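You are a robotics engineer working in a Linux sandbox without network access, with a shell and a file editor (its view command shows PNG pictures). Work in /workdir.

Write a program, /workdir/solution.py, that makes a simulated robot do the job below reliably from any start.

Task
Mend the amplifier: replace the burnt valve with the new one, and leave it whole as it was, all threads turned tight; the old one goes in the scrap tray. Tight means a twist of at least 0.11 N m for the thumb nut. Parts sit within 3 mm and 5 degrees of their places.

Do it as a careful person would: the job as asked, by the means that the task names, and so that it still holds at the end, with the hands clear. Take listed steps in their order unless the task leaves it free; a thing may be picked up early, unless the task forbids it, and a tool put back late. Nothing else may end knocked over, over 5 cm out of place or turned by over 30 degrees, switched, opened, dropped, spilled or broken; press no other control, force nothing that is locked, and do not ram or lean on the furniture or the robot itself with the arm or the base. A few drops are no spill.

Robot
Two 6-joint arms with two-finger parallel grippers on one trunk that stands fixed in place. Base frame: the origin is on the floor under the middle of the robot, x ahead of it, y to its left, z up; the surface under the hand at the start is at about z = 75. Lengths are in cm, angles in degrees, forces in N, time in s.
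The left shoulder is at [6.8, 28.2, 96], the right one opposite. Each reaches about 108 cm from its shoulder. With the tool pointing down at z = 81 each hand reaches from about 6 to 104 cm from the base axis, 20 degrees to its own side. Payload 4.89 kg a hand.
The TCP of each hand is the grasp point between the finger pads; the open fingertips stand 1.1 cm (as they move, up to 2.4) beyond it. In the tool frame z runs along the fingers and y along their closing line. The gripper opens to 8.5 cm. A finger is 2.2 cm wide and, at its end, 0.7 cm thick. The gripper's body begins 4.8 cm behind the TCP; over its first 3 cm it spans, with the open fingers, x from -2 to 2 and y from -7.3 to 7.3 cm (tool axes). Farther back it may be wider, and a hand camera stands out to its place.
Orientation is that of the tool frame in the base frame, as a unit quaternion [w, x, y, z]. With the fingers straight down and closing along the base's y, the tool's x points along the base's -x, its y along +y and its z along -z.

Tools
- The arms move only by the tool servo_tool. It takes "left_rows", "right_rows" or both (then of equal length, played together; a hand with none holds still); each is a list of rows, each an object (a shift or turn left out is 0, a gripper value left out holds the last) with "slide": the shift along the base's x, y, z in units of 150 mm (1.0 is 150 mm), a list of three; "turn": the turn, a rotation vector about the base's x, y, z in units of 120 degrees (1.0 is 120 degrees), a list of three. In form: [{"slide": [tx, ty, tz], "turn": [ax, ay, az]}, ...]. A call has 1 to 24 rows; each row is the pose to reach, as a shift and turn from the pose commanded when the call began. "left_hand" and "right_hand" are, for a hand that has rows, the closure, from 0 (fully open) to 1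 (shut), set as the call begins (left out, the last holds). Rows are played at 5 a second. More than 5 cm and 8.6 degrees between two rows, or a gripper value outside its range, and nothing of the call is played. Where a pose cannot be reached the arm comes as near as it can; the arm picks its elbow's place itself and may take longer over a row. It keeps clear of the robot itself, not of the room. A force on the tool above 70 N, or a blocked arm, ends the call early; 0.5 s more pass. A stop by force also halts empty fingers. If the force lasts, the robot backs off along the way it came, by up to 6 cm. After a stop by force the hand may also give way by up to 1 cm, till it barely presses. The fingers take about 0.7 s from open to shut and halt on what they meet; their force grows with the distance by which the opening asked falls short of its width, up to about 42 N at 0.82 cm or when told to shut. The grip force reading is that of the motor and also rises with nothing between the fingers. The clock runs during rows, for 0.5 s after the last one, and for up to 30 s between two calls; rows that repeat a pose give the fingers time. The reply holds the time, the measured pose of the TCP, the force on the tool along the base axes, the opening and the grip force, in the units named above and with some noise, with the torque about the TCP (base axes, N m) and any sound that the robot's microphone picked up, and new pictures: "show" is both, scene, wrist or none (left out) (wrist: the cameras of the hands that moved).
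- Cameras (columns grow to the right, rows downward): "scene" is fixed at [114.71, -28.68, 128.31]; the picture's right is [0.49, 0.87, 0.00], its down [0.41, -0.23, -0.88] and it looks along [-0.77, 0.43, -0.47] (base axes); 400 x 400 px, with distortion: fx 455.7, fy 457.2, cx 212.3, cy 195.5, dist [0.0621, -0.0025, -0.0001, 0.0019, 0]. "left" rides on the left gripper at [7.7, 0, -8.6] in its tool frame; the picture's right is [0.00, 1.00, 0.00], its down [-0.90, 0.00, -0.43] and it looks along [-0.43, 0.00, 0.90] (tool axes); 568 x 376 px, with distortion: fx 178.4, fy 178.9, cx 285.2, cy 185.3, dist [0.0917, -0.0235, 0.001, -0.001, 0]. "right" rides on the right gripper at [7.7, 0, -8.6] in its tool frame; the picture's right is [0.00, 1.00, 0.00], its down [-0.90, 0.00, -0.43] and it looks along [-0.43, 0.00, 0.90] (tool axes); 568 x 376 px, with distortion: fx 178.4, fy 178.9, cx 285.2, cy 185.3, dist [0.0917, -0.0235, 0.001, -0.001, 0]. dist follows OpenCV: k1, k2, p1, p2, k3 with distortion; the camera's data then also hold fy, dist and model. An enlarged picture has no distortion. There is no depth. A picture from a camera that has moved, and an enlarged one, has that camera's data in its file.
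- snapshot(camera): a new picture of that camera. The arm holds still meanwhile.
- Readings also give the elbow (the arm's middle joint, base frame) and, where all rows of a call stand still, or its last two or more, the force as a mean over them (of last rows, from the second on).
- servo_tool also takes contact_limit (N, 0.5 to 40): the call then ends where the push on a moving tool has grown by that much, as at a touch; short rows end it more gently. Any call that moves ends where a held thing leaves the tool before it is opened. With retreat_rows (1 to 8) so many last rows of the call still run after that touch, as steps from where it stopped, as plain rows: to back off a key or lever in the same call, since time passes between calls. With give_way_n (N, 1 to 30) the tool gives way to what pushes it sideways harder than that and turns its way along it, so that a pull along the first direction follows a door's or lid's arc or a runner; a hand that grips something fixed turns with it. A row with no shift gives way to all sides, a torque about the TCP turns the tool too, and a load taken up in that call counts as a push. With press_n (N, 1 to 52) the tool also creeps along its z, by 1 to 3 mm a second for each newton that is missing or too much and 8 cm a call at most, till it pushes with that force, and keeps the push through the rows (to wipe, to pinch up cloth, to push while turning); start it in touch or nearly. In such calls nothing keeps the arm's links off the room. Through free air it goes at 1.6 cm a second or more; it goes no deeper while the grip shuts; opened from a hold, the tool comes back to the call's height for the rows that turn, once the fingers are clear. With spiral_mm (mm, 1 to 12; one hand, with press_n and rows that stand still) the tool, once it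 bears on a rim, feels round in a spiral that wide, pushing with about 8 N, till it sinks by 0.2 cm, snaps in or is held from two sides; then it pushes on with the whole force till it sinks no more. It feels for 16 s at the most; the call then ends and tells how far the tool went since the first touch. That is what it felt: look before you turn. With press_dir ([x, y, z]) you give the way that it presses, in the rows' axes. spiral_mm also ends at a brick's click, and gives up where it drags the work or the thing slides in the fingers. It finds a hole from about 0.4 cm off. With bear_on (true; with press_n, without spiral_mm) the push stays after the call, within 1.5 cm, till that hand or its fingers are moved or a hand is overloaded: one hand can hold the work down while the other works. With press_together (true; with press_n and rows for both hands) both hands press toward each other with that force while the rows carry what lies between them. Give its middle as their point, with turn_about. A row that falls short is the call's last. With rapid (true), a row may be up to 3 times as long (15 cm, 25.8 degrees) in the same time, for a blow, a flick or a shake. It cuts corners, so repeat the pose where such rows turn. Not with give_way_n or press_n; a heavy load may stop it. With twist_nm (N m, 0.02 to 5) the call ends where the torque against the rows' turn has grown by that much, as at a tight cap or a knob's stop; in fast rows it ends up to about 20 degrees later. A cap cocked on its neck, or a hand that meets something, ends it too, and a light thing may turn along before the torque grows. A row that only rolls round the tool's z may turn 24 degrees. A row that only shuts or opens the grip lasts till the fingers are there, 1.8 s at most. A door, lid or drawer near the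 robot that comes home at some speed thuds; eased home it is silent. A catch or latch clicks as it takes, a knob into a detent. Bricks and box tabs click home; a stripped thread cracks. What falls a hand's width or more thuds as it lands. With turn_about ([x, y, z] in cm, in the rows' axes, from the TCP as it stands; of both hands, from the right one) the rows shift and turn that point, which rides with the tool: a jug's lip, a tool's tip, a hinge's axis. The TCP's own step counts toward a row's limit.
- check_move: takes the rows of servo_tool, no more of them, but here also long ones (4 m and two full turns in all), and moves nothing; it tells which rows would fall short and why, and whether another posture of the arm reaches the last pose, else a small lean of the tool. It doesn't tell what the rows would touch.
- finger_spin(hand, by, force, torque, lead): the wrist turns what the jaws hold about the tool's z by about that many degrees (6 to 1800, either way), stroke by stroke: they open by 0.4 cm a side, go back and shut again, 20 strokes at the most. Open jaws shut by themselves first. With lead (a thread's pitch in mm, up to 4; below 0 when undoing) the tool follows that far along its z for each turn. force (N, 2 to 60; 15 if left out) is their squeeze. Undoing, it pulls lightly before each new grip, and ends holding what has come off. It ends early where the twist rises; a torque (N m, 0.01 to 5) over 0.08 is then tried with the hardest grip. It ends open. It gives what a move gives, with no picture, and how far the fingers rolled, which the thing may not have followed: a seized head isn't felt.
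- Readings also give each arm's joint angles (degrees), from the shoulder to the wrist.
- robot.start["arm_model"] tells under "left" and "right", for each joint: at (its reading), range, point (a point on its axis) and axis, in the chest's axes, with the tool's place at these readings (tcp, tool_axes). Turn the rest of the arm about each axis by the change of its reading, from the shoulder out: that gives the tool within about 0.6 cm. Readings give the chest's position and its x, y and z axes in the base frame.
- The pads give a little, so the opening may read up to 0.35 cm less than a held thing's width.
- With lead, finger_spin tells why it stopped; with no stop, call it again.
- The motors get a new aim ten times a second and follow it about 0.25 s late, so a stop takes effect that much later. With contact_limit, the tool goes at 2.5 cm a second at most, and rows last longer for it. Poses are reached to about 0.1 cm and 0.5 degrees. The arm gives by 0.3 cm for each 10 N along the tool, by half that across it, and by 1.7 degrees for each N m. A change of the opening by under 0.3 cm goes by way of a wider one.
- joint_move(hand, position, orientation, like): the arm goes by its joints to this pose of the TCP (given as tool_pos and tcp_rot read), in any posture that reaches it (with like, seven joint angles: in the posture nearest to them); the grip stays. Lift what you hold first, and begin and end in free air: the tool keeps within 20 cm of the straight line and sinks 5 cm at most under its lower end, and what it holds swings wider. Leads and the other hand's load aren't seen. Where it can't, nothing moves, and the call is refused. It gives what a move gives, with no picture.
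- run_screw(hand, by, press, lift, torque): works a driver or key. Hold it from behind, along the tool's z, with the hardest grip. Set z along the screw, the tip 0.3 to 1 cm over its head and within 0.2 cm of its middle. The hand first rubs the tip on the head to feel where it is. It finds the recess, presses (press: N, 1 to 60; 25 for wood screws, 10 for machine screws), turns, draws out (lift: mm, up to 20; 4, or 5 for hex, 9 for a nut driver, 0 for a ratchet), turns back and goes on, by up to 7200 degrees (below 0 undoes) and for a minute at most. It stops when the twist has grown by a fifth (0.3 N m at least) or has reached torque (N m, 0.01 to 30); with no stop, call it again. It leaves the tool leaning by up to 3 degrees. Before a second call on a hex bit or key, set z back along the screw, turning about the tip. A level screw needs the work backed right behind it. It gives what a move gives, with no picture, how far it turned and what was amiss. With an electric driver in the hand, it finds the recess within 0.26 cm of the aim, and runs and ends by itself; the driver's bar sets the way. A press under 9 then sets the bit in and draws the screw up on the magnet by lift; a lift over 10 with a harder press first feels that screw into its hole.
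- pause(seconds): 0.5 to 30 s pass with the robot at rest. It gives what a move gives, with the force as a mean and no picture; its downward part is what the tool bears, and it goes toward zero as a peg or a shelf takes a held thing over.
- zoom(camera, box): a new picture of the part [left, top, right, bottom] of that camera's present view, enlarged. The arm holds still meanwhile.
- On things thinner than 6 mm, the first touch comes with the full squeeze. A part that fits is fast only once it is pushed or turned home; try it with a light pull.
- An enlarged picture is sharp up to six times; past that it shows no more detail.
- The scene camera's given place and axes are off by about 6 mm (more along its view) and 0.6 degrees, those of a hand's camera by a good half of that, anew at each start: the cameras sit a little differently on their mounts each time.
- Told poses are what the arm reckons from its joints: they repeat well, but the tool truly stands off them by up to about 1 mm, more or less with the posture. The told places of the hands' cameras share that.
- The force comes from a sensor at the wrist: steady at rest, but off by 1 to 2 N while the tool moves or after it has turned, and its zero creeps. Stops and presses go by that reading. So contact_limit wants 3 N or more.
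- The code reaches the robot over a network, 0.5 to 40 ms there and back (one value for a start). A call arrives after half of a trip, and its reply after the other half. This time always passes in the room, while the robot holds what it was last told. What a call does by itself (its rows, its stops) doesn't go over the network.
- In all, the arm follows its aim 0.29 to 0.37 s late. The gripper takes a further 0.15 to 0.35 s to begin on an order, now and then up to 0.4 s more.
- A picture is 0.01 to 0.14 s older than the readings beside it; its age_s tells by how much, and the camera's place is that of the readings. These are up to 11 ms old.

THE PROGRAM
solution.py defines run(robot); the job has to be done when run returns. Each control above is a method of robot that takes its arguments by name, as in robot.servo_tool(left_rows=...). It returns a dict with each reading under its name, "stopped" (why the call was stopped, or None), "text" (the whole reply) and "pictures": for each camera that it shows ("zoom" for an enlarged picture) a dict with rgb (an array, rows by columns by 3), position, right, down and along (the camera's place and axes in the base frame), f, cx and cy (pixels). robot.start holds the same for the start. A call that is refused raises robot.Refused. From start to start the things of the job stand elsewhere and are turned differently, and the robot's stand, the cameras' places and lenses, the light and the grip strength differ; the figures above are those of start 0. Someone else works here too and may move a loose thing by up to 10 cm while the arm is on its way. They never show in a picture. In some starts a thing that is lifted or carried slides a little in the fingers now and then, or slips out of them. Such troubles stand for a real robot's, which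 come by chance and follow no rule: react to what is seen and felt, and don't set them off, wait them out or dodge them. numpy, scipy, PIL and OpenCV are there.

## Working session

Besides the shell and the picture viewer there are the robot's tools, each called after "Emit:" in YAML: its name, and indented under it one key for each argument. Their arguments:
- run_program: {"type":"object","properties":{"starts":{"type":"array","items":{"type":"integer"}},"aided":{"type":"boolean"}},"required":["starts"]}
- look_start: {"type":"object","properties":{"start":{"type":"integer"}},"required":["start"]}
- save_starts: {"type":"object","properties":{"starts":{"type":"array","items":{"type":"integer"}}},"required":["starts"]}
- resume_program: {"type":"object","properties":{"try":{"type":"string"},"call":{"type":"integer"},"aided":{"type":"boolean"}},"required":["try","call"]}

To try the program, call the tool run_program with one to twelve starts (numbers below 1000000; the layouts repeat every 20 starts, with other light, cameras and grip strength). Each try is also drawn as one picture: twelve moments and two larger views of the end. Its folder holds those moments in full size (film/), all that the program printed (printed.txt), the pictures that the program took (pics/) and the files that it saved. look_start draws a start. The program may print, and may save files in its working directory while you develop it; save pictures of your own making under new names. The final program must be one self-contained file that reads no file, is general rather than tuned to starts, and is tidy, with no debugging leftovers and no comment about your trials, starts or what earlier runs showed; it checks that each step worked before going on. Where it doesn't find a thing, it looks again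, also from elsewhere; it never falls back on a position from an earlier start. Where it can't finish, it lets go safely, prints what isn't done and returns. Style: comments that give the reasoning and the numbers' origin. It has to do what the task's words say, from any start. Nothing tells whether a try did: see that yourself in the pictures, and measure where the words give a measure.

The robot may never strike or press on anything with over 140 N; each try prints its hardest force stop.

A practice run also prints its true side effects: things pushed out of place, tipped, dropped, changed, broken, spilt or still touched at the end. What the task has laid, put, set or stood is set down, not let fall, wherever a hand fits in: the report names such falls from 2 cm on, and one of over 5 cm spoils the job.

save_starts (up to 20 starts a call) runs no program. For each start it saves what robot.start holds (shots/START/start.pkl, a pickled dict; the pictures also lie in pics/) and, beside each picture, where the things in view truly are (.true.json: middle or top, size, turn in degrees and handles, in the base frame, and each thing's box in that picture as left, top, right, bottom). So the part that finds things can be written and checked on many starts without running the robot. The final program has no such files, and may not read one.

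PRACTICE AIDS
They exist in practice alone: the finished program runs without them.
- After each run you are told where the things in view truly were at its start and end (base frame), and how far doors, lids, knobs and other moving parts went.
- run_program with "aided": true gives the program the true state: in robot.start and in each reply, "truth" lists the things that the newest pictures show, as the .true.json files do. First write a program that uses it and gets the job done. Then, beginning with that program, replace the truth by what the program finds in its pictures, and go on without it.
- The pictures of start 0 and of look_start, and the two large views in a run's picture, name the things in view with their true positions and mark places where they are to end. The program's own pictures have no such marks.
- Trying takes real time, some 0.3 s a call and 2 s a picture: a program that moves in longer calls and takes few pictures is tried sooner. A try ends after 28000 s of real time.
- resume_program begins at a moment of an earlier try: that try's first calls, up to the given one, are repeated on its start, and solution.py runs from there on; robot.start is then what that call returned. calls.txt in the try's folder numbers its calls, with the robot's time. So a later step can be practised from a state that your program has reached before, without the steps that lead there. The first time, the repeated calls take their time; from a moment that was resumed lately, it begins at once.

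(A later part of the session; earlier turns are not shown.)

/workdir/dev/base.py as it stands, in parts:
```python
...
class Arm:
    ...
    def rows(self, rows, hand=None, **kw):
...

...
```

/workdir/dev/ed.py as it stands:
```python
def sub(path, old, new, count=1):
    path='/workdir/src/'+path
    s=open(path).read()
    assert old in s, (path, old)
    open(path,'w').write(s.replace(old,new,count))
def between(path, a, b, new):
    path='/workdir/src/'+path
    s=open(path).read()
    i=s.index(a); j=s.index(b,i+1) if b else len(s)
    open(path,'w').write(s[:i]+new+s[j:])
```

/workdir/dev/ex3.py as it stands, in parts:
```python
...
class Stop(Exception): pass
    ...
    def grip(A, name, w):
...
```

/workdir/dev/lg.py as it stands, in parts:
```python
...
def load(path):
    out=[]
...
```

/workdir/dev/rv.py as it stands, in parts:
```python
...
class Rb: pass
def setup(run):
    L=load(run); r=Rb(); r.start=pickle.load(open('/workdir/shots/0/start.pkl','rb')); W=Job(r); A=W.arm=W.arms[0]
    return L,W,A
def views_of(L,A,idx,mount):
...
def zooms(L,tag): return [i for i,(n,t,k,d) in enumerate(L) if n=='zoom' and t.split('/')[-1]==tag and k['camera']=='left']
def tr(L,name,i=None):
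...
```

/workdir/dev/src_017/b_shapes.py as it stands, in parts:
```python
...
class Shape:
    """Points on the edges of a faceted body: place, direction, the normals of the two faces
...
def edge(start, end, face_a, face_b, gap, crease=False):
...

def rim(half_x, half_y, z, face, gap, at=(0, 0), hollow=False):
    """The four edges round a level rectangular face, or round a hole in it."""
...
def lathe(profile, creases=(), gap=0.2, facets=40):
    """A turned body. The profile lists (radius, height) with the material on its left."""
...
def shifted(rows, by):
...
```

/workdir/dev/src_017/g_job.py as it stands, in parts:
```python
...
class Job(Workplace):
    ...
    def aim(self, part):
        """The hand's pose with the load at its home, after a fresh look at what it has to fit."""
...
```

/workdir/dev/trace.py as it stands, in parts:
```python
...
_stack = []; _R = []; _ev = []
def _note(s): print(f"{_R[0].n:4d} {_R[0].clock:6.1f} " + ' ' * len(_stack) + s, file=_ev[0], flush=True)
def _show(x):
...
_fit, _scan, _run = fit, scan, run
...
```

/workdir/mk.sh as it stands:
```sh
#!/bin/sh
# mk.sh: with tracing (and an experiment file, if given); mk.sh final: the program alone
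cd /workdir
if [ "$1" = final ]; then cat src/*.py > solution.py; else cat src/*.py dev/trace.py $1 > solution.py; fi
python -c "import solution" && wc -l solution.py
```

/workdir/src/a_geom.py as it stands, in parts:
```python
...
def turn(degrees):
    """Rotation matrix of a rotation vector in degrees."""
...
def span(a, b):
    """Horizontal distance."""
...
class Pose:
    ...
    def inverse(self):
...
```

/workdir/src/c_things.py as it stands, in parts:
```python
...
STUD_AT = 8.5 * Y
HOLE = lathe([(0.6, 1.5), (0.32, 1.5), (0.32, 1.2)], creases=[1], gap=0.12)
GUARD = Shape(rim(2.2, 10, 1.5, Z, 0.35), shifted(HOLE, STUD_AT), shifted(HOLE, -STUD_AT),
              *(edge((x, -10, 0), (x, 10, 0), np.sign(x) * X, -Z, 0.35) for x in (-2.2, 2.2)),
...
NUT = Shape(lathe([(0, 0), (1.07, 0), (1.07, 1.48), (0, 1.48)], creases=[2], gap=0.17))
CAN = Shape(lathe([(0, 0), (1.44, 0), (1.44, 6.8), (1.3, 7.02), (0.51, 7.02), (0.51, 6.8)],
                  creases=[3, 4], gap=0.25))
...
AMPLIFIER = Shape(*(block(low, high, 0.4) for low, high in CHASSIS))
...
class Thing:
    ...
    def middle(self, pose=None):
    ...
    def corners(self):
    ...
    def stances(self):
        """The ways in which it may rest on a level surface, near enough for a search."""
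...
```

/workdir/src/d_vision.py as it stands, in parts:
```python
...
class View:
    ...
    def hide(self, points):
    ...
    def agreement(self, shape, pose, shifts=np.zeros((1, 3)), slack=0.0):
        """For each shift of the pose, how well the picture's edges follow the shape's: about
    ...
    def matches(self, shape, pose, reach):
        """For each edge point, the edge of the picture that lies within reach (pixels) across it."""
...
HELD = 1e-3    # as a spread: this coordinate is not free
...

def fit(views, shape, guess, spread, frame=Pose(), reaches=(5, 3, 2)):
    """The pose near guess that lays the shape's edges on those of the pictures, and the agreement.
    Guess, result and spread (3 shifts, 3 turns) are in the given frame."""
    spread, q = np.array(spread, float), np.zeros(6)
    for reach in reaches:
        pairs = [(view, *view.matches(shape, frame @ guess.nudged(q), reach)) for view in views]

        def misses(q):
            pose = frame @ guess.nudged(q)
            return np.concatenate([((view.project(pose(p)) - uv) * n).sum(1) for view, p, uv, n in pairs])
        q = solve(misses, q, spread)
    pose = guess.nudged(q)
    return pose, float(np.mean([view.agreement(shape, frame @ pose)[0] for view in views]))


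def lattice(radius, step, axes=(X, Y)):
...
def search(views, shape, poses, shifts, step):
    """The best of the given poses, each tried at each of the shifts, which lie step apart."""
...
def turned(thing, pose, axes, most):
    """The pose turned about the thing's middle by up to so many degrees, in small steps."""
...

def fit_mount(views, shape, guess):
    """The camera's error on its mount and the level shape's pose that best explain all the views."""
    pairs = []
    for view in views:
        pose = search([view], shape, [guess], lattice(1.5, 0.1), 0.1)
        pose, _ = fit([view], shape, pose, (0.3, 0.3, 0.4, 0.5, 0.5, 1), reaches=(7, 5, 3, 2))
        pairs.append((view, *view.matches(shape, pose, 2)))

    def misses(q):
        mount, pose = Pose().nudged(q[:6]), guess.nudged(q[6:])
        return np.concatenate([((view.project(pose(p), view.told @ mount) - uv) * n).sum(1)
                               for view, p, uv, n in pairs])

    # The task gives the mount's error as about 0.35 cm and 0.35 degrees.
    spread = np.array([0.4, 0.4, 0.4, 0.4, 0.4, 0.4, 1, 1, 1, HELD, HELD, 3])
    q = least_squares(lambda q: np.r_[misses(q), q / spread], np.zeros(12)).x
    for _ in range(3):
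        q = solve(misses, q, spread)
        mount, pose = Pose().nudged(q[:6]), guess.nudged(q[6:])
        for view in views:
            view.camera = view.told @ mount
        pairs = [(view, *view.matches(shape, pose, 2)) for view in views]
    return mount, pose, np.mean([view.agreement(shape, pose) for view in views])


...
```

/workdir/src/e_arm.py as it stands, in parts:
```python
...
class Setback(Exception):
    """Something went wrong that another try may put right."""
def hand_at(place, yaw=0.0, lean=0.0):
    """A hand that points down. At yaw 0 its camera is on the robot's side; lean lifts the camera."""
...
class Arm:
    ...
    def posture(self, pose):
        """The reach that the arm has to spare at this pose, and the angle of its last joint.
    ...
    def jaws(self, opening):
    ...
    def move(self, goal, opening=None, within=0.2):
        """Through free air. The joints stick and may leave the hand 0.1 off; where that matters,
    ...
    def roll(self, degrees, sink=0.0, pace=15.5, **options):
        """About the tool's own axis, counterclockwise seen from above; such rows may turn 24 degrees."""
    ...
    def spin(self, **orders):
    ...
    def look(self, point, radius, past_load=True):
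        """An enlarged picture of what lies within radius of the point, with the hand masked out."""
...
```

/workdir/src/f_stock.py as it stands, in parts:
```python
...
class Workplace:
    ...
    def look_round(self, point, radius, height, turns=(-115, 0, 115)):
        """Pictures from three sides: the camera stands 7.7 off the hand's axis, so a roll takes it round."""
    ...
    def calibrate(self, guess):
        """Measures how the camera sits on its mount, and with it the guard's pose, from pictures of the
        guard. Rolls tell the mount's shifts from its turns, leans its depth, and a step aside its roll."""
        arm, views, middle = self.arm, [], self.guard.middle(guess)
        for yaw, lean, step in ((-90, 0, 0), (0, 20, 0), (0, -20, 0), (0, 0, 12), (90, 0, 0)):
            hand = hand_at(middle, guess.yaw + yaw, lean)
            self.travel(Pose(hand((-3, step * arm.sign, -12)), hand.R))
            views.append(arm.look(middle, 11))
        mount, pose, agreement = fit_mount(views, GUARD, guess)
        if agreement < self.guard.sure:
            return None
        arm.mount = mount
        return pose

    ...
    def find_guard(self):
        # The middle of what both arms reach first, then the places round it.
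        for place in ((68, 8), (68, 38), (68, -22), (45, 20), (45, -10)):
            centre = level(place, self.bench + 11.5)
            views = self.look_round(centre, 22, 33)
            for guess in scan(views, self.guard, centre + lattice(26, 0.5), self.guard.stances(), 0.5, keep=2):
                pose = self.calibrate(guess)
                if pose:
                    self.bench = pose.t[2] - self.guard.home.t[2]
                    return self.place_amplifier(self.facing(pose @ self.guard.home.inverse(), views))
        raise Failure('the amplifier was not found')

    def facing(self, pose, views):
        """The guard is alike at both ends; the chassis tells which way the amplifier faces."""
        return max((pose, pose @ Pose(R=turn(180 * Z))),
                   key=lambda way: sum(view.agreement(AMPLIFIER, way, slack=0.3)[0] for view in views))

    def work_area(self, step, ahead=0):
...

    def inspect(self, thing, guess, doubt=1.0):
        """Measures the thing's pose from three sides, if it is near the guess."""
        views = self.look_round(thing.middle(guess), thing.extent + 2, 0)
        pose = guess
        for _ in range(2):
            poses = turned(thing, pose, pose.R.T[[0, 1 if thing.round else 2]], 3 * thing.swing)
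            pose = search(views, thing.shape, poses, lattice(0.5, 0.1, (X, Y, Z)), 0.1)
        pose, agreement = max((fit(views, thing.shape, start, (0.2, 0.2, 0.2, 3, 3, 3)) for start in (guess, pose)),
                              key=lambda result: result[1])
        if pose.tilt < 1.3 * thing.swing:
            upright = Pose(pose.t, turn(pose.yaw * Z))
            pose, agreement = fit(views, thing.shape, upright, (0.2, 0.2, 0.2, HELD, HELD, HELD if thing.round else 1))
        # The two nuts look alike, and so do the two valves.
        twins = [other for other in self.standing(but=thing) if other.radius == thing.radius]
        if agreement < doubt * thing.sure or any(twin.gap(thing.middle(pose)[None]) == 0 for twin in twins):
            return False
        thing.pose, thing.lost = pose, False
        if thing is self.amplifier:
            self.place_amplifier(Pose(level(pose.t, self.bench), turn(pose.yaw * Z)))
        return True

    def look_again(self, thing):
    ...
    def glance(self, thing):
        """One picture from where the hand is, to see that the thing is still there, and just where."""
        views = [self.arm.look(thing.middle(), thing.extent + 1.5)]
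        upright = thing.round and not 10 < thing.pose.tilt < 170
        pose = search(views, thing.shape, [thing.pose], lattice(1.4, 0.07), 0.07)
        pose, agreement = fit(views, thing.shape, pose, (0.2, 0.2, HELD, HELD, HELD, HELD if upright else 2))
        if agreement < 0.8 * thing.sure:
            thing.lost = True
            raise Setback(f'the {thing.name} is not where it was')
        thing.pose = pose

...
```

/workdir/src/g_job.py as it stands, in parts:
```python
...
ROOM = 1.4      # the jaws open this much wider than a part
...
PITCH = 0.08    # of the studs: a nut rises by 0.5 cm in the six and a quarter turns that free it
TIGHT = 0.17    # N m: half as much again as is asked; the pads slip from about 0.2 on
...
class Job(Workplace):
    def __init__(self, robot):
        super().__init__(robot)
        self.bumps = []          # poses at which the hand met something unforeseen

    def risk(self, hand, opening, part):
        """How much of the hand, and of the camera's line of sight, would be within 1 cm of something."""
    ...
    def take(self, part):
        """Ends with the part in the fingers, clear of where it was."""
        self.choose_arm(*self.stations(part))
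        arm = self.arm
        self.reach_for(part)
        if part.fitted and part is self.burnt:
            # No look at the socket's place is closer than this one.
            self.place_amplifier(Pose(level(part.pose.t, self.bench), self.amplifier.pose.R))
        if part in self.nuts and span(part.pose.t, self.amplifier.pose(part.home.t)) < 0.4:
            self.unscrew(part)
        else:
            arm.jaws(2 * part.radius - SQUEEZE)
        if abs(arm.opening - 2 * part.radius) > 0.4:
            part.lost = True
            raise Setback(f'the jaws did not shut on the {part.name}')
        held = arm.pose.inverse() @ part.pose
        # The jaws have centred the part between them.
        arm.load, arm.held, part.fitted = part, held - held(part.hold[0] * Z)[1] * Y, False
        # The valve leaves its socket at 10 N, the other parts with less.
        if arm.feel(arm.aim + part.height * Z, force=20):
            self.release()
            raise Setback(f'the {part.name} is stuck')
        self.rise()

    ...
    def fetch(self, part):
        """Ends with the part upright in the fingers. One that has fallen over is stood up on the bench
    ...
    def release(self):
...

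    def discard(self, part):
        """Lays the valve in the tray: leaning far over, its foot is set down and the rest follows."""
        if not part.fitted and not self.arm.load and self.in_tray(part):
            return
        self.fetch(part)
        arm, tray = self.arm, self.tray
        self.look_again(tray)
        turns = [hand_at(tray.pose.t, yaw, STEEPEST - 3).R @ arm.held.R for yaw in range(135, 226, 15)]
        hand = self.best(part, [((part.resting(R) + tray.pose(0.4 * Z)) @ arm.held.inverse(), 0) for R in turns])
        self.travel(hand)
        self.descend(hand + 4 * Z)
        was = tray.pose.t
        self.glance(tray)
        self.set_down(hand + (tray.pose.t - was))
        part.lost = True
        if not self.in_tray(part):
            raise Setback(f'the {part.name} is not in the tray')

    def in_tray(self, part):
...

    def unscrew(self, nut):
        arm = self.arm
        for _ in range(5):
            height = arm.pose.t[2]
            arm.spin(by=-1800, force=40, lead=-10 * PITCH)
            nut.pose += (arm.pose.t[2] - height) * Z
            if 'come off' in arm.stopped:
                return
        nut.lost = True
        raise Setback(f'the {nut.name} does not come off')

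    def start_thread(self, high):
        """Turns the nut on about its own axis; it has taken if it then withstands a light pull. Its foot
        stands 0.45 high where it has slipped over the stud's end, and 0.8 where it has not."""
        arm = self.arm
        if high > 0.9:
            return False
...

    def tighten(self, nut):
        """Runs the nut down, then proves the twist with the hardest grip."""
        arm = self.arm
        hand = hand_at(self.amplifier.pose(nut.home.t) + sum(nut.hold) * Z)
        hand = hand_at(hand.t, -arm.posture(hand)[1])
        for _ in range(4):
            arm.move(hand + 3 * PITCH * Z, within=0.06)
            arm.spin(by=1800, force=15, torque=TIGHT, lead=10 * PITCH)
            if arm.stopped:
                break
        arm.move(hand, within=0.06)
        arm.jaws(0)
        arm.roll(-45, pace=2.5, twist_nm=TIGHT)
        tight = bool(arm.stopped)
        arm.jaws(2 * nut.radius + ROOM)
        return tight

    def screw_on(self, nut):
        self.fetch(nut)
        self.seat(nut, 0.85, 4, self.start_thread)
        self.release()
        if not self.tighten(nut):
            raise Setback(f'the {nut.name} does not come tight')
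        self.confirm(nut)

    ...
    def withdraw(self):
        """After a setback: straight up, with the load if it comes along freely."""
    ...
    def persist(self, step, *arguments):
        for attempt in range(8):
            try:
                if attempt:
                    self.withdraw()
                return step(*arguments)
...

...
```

View /workdir/view/m.png

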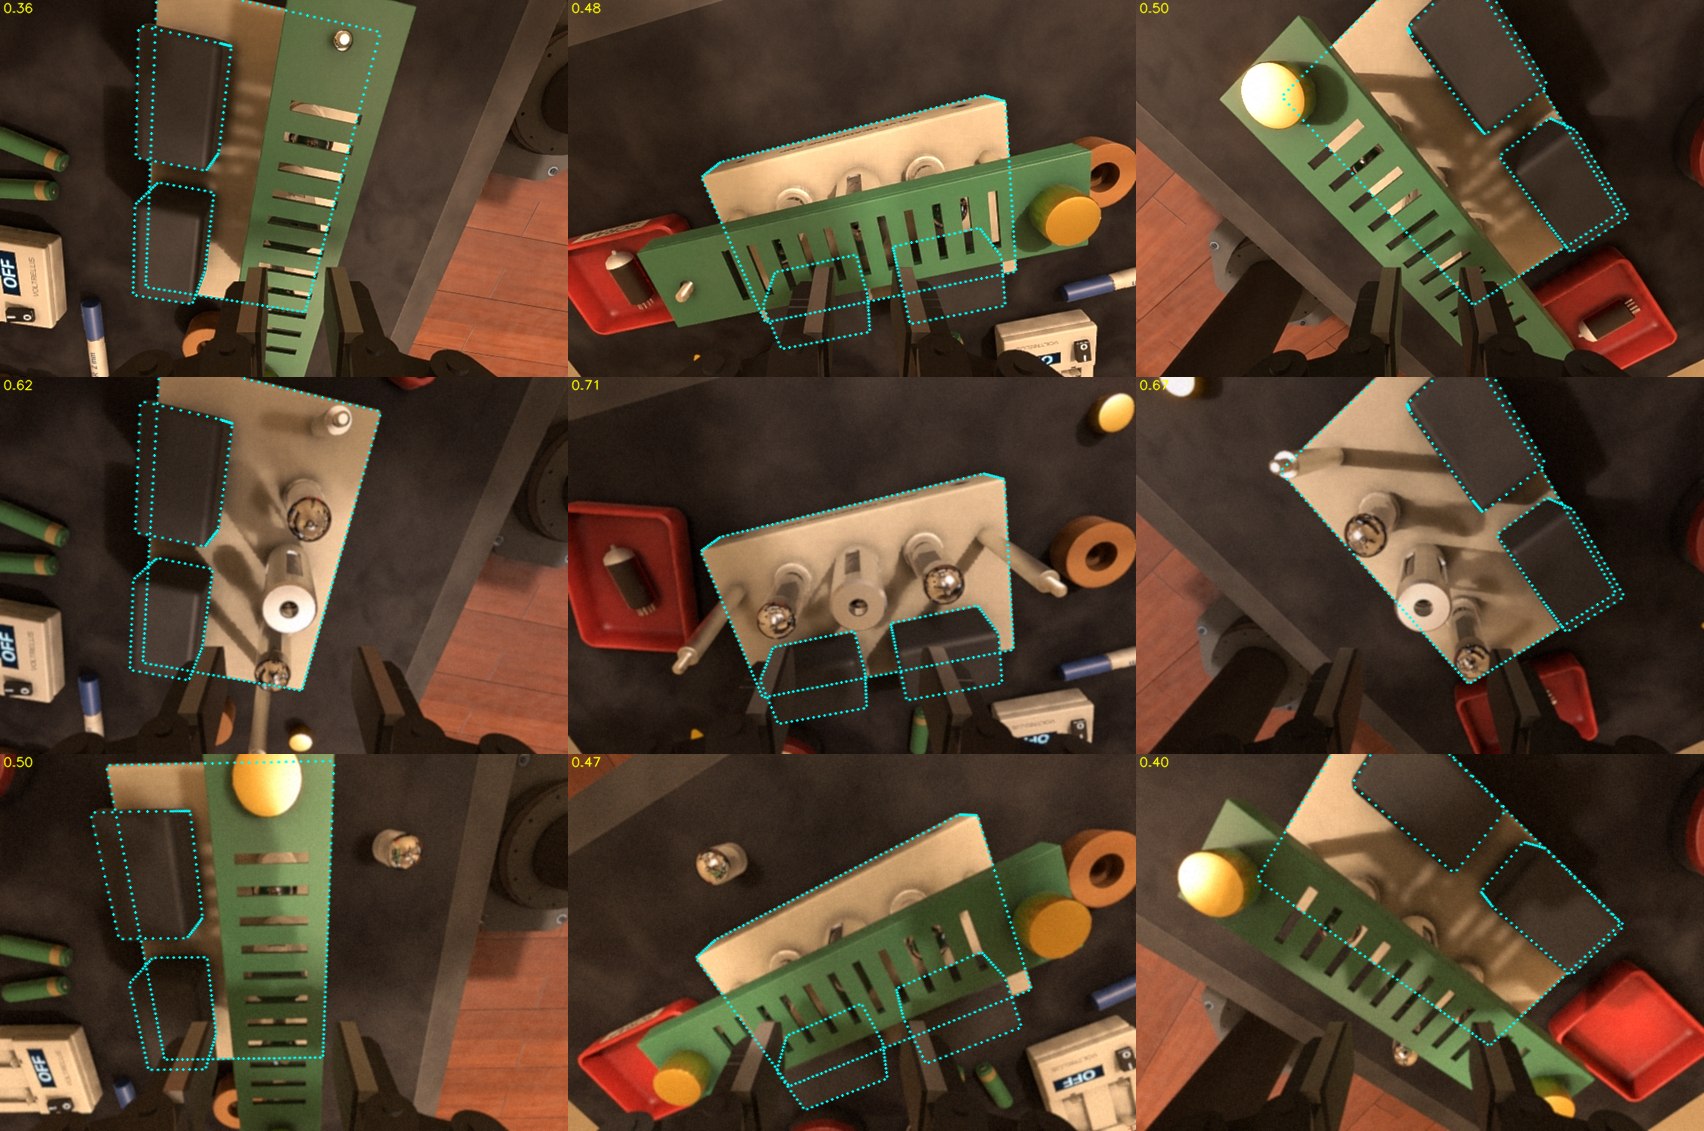

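```bash
cd /workdir; cp -r src dev/src_020; PYTHONPATH=dev:$PYTHONPATH python - <<'E'
from ed import *
between('c_things.py','GUARD = Shape(','CAN = Shape(','''PLATE = np.vstack([rim(2.2, 10, 1.5, Z, 0.35), shifted(HOLE, STUD_AT), shifted(HOLE, -STUD_AT),
                   *(edge((x, -10, 0), (x, 10, 0), np.sign(x) * X, -Z, 0.35) for x in (-2.2, 2.2)),
                   *(rim(1.4, 0.2, 1.5, Z, 0.6, (0, 1.2 * k), hollow=True) for k in range(-5, 6))])
KNOB = lathe([(0, 0), (1.07, 0), (1.07, 1.48), (0, 1.48)], creases=[2], gap=0.17)
GUARD = Shape(PLATE)
NUT = Shape(KNOB)
GUARD_AND_NUTS = Shape(PLATE, shifted(KNOB, 1.5 * Z + STUD_AT), shifted(KNOB, 1.5 * Z - STUD_AT))
''')
between('d_vision.py','def fit_mount','    def misses(q):\n        mount','''def fit_mount(views, guard, guess):
    """The camera's error on its mount and the level guard's pose that best explain all the views."""
    pairs, shape = [], guard.shape
    for view in views:
        # The slots repeat every 1.2 cm; the nuts keep the search from locking on to the wrong ones.
        pose = search([view], GUARD_AND_NUTS, turned(guard, guess, [Z], 4), lattice(3.6, 0.15), 0.15)
        pose, _ = fit([view], shape, pose, (0.3, 0.3, 0.4, 0.5, 0.5, 1), reaches=(7, 5, 3, 2))
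        pairs.append((view, *view.matches(shape, pose, 2)))

''')
sub('f_stock.py','fit_mount(views, GUARD, guess)','fit_mount(views, self.guard, guess)')
E
sed -i 's/fit_mount(views_of(L,A,zooms(L,.calibrate.)\[:5\],None),GUARD,/fit_mount(views_of(L,A,zooms(L,"calibrate")[:5],None),Job(r0).guard,/; s/^def setup/r0=Rb(); r0.start=pickle.load(open("\/workdir\/shots\/0\/start.pkl","rb"))\ndef setup/' dev/rv.py
cat > dev/t19.py <<'E'
from rv import *
import time
rng=np.random.default_rng(0)
for run in sys.argv[1:]:
    L,W,A=setup(run); c=np.array(tr(L,'valve guard')['centre']); out=[]
    for k in range(6):
        V=views_of(L,A,zooms(L,'calibrate')[:5],None)
        off=np.r_[rng.uniform(-.7,.7),[0,2,-2,2.8,-3.3,4.5][k],rng.uniform(-.3,.3)]
        t0=time.time(); m,g,a=fit_mount(V,W.guard,Pose(c-.7*Z+off,turn(rng.uniform(-3,3)*Z)))
        nuts=np.mean([v.agreement(NUT,g+1.5*Z+s*STUD_AT)[0] for v in V for s in(1,-1)])
        out.append(f'{np.round(g.t-c+.7*Z,2)} {a:.2f} n{nuts:.2f}')
    print(run,*out,f'{time.time()-t0:.1f}s',sep=' | ')
E
cd dev; python t19.py 020_start9 020_start5 020_start7 020_start10 020_start12 020_start13 019_start15 019_start0
```

```text
020_start9 | [-0.06  0.04  0.03] 0.71 n0.80 | [-0.06  0.04  0.03] 0.71 n0.80 | [-0.06  0.04  0.03] 0.71 n0.80 | [-0.06  0.04  0.03] 0.71 n0.80 | [-0.06  0.04  0.03] 0.71 n0.80 | [-0.06  1.24  0.04] 0.61 n0.04 | 2.4s
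020_start5 | [-0.   -0.05  0.03] 0.68 n0.86 | [-0.   -0.05  0.03] 0.68 n0.86 | [-0.   -0.05  0.03] 0.68 n0.86 | [-0.   -0.05  0.03] 0.68 n0.86 | [-0.   -0.05  0.03] 0.68 n0.86 | [-0.    2.36  0.04] 0.57 n-0.02 | 2.3s
020_start7 | [0.11 0.02 0.03] 0.69 n0.80 | [0.11 0.02 0.03] 0.69 n0.80 | [0.11 0.02 0.03] 0.69 n0.80 | [0.11 0.02 0.03] 0.69 n0.80 | [0.11 0.02 0.03] 0.69 n0.80 | [-0.5   1.81 -0.09] 0.47 n0.02 | 2.4s
020_start10 | [0.14 0.05 0.05] 0.69 n0.81 | [0.14 0.05 0.05] 0.69 n0.81 | [0.14 0.05 0.05] 0.69 n0.81 | [0.14 0.05 0.05] 0.69 n0.81 | [0.14 0.05 0.05] 0.69 n0.81 | [0.14 1.25 0.06] 0.61 n0.02 | 2.2s
020_start12 | [ 0.03 -0.01  0.03] 0.69 n0.78 | [ 0.03 -0.01  0.03] 0.68 n0.78 | [ 0.03 -0.01  0.03] 0.69 n0.78 | [ 0.03 -0.01  0.03] 0.69 n0.78 | [ 0.03 -0.01  0.03] 0.69 n0.78 | [0.03 4.79 0.03] 0.51 n0.01 | 2.4s
020_start13 | [-0.01 -0.01  0.02] 0.71 n0.82 | [-0.   -0.01  0.02] 0.71 n0.82 | [-0.   -0.01  0.02] 0.71 n0.82 | [-0.01 -0.01  0.02] 0.71 n0.82 | [-0.   -0.01  0.02] 0.71 n0.82 | [-0.42  0.79 -0.03] 0.44 n0.30 | 2.3s
019_start15 | [-0.01 -0.03  0.02] 0.71 n0.83 | [-0.02 -0.03  0.03] 0.71 n0.83 | [-0.01 -0.03  0.02] 0.71 n0.83 | [-0.02 -0.03  0.02] 0.71 n0.83 | [-0.01 -0.03  0.02] 0.71 n0.83 | [-0.03  1.17  0.06] 0.61 n0.01 | 2.4s
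019_start0 | [ 0.04 -0.01  0.07] 0.71 n0.79 | [ 0.04 -0.01  0.07] 0.71 n0.79 | [ 0.04 -0.01  0.07] 0.70 n0.79 | [ 0.04 -0.01  0.07] 0.70 n0.79 | [ 0.04 -0.01  0.07] 0.71 n0.79 | [0.04 1.19 0.07] 0.62 n0.04 | 2.2s
```

```bash
cd /workdir; PYTHONPATH=dev:$PYTHONPATH python - <<'E'
from ed import *
sub('d_vision.py',"    return mount, pose, np.mean([view.agreement(shape, pose) for view in views])\n","    return mount, pose\n")
sub('d_vision.py','''    return pose, float(np.mean([view.agreement(shape, frame @ pose)[0] for view in views]))
''','''    return pose, agreement_of(views, shape, frame @ pose)
''')
sub('d_vision.py','''def fit(views''','''def agreement_of(views, shape, pose, slack=0.0):
    return float(np.mean([view.agreement(shape, pose, slack=slack) for view in views]))


def fit(views''')
sub('f_stock.py','''        mount, pose, agreement = fit_mount(views, self.guard, guess)
        if agreement < self.guard.sure:
            return None
        arm.mount = mount
''','''        mount, pose = fit_mount(views, self.guard, guess)
        for part in (self.guard, *(nut for nut in self.nuts if nut.fitted)):
            if agreement_of(views, part.shape, pose @ self.guard.home.inverse() @ part.home) < 0.8 * part.sure:
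                return None
        arm.mount = mount
''')
sub('f_stock.py',"self.guard.stances(), 0.5, keep=2)","self.guard.stances(), 0.5, keep=3)")
sub('f_stock.py','''        return max((pose, pose @ Pose(R=turn(180 * Z))),
                   key=lambda way: sum(view.agreement(AMPLIFIER, way, slack=0.3)[0] for view in views))
''','''        return max((pose, pose @ Pose(R=turn(180 * Z))), key=lambda way: agreement_of(views, AMPLIFIER, way, 0.3))
''')
between('f_stock.py','    def inspect(','        # The two nuts look alike','''    def inspect(self, thing, guess, doubt=1.0):
        """Measures the thing's pose from three sides, if it is near the guess."""
        views = self.look_round(thing.middle(guess), thing.extent + 2, 0)
        if thing is self.amplifier and self.guard.fitted:
            for view in views:
                view.hide((guess @ self.guard.home)(self.guard.corners()))
        pose = guess
        for _ in range(2):
            poses = turned(thing, pose, pose.R.T[[0, 1 if thing.round else 2]], 3 * thing.swing)
            pose = search(views, thing.shape, poses, lattice(0.5, 0.1, (X, Y, Z)), 0.1)
            if not thing.round:
                # Long straight edges and the guard's slots also agree well when slid along themselves.
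                pose = search(views, thing.shape, [pose], lattice(5, 0.1), 0.1)
        pose, agreement = max((fit(views, thing.shape, start, (0.2, 0.2, 0.2, 3, 3, 3)) for start in (guess, pose)),
                              key=lambda result: result[1])
        # A tilt too small to be told is taken for none.
        if pose.tilt < max(1.3 * thing.swing, 3):
            upright = Pose(pose.t, turn(pose.yaw * Z))
            pose, agreement = fit(views, thing.shape, upright, (0.2, 0.2, 0.2, HELD, HELD, HELD if thing.round else 1))
''')
sub('f_stock.py','''        if agreement < 0.8 * thing.sure:
            thing.lost = True
            raise Setback(f'the {thing.name} is not where it was')''','''        if agreement < 0.8 * thing.sure or thing.fitted and span(pose.t, thing.pose.t) > 0.5:
            thing.lost = True
            raise Setback(f'the {thing.name} is not where it was')''')
sub('g_job.py','''            self.release()
            raise Setback(f'the {part.name} is stuck')''','''            self.release()
            part.lost = True
            raise Setback(f'the {part.name} is stuck')''')
between('g_job.py','    def unscrew(','    def start_thread','''    def unscrew(self, nut):
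        """Three calls do it unless the pads slip. The hand rises by the lead even then, so it is
        set back each time to a height that suits the nut anywhere on its thread."""
        arm, start = self.arm, self.arm.aim
        for _ in range(8):
            arm.spin(by=-1800, force=60, lead=-10 * PITCH)
            if 'come off' in arm.stopped:
                nut.pose += (arm.pose.t[2] - start.t[2]) * Z
                return
            arm.move(Pose(start.t + 3 * PITCH * Z, arm.aim.R), within=0.06)
        nut.lost = True
        raise Setback(f'the {nut.name} does not come off')

''')
between('g_job.py','    def tighten(','    def screw_on','''    def tighten(self, nut):
        """Runs the nut down, then proves the twist with the hardest grip. Tells whether it is tight."""
        arm = self.arm
        hand = hand_at(self.amplifier.pose(nut.home.t) + sum(nut.hold) * Z)
        hand = hand_at(hand.t, -arm.posture(hand)[1])
        for _ in range(5):
            arm.move(hand + 3 * PITCH * Z, within=0.06)
            arm.spin(by=1800, force=15, torque=TIGHT, lead=10 * PITCH)
            if arm.stopped:
                break
        # A weak grip may slip before the first twist is reached; the second is still over what is asked.
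        for twist in (TIGHT, TIGHT, 0.13):
            arm.move(hand, within=0.06)
            arm.jaws(0)
            arm.roll(-45, pace=2.5, twist_nm=twist)
            tight = bool(arm.stopped)
            # The torque reads roughly in motion. The thread gains 0.013 N m a degree, so this makes sure.
            arm.roll(-10)
            arm.jaws(2 * nut.radius + ROOM)
            if tight:
                break
        return tight

''')
between('g_job.py','    def discard(','        turns = [hand_at(tray','''    def discard(self, part):
        """Lays the valve in the tray: leaning far over, its foot is set down and the rest follows.
        Should it slip and fall in, it is laid there anew, unless the fingers cannot get at it."""
        if self.setbacks > 2 and not self.arm.load and self.in_tray(part):
            return
        self.look_again(self.tray)
        self.fetch(part)
        arm, tray = self.arm, self.tray
''')
sub('g_job.py','''        for attempt in range(8):
            try:
                if attempt:
                    self.withdraw()''','''        for self.setbacks in range(10):
            try:
                if self.setbacks:
                    self.withdraw()''')
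sub('g_job.py','''        self.bumps = []          # poses at which the hand met something unforeseen
''','''        self.bumps = []          # poses at which the hand met something unforeseen
        self.setbacks = 0        # in the present step
''')
E
sed -i 's/m,g,a=fit_mount(\(.*\)); return m,g,a/m,g=fit_mount(\1); return m,g,0/' dev/rv.py; tail -3 dev/rv.py; cat runs/020_start5/printed.txt; head -5 runs/020_start5/calls.txt
```

```text
def mount_of(L,A):
    c=np.array(tr(L,'valve guard')['centre'])
    m,g=fit_mount(views_of(L,A,zooms(L,"calibrate")[:5],None),Job(r0).guard,Pose(c-.7*Z)); return m,g,0
the guard slipped out of the fingers; trying again
The amplifier is mended.
1 3.5 s servo_tool
2 5.9 s servo_tool
3 8.3 s servo_tool
4 12.5 s servo_tool
5 12.6 s zoom
```

```bash
cd /workdir; cat > dev/x4.py <<'E'


# drops parts on purpose, to practise the recoveries
CHANCE = {'burnt valve': .7, 'new valve': .7, 'can': .45, 'guard': .15, 'left nut': .2, 'right nut': .2}
def experiment(robot):
    import os, zlib
    rng = np.random.default_rng(zlib.crc32(robot.start['pictures']['scene']['rgb'].tobytes()) + SEED)
    _note(os.getcwd())
    state = {'left': None, 'seen': set()}
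    play, take, persist = Arm.play, Job.take, Job.persist
    def new_persist(self, step, *a):
        th = next((x for x in a if isinstance(x, Thing)), None)
        state['left'] = rng.uniform(2, 36) if th and rng.random() < CHANCE[th.name] else None
        return persist(self, step, *a)
    def new_play(self, rows, opening=None, **o):
        if self.load and state['left'] is not None and 'turn_about' not in o:
            far = np.linalg.norm(np.array(rows)[:, :3], axis=1)
            if far[-1] > state['left']:
                k = int(np.argmax(far > state['left'])); state['left'] = None
                play(self, rows[:k + 1], opening, **o)
                _note(f'DROP {self.load.name} from {_show(self.pose @ self.held)}')
                w = 2 * self.load.radius
                play(self, [np.zeros(6)], w + 1)
                return play(self, [np.zeros(6)], w - 0.8)
            state['left'] -= far[-1]
        return play(self, rows, opening, **o)
    Arm.play, Job.persist = new_play, new_persist
    roll, jaws = Arm.roll, Arm.jaws
    def yaw(self, what):
        if _stack and _stack[-1].startswith('tighten'):
            pose = self.pose; self.look(pose(2 * Z), 3); self.pose = pose
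            ts = [t for t in robot.truth if t['name'] == 'thumb nut']
            if ts: _note(f"YAW {what} {min(ts, key=lambda t: span(t['centre'], pose.t))['yaw']}")
    def new_roll(self, degrees, *a, **o):
        yaw(self, f'before {degrees}'); roll(self, degrees, *a, **o)
        if degrees == -10: yaw(self, 'after')
    Arm.roll = new_roll
    _run(robot)
SEED = 0
E
./mk.sh dev/x4.py
```

```text
1368 solution.py
```

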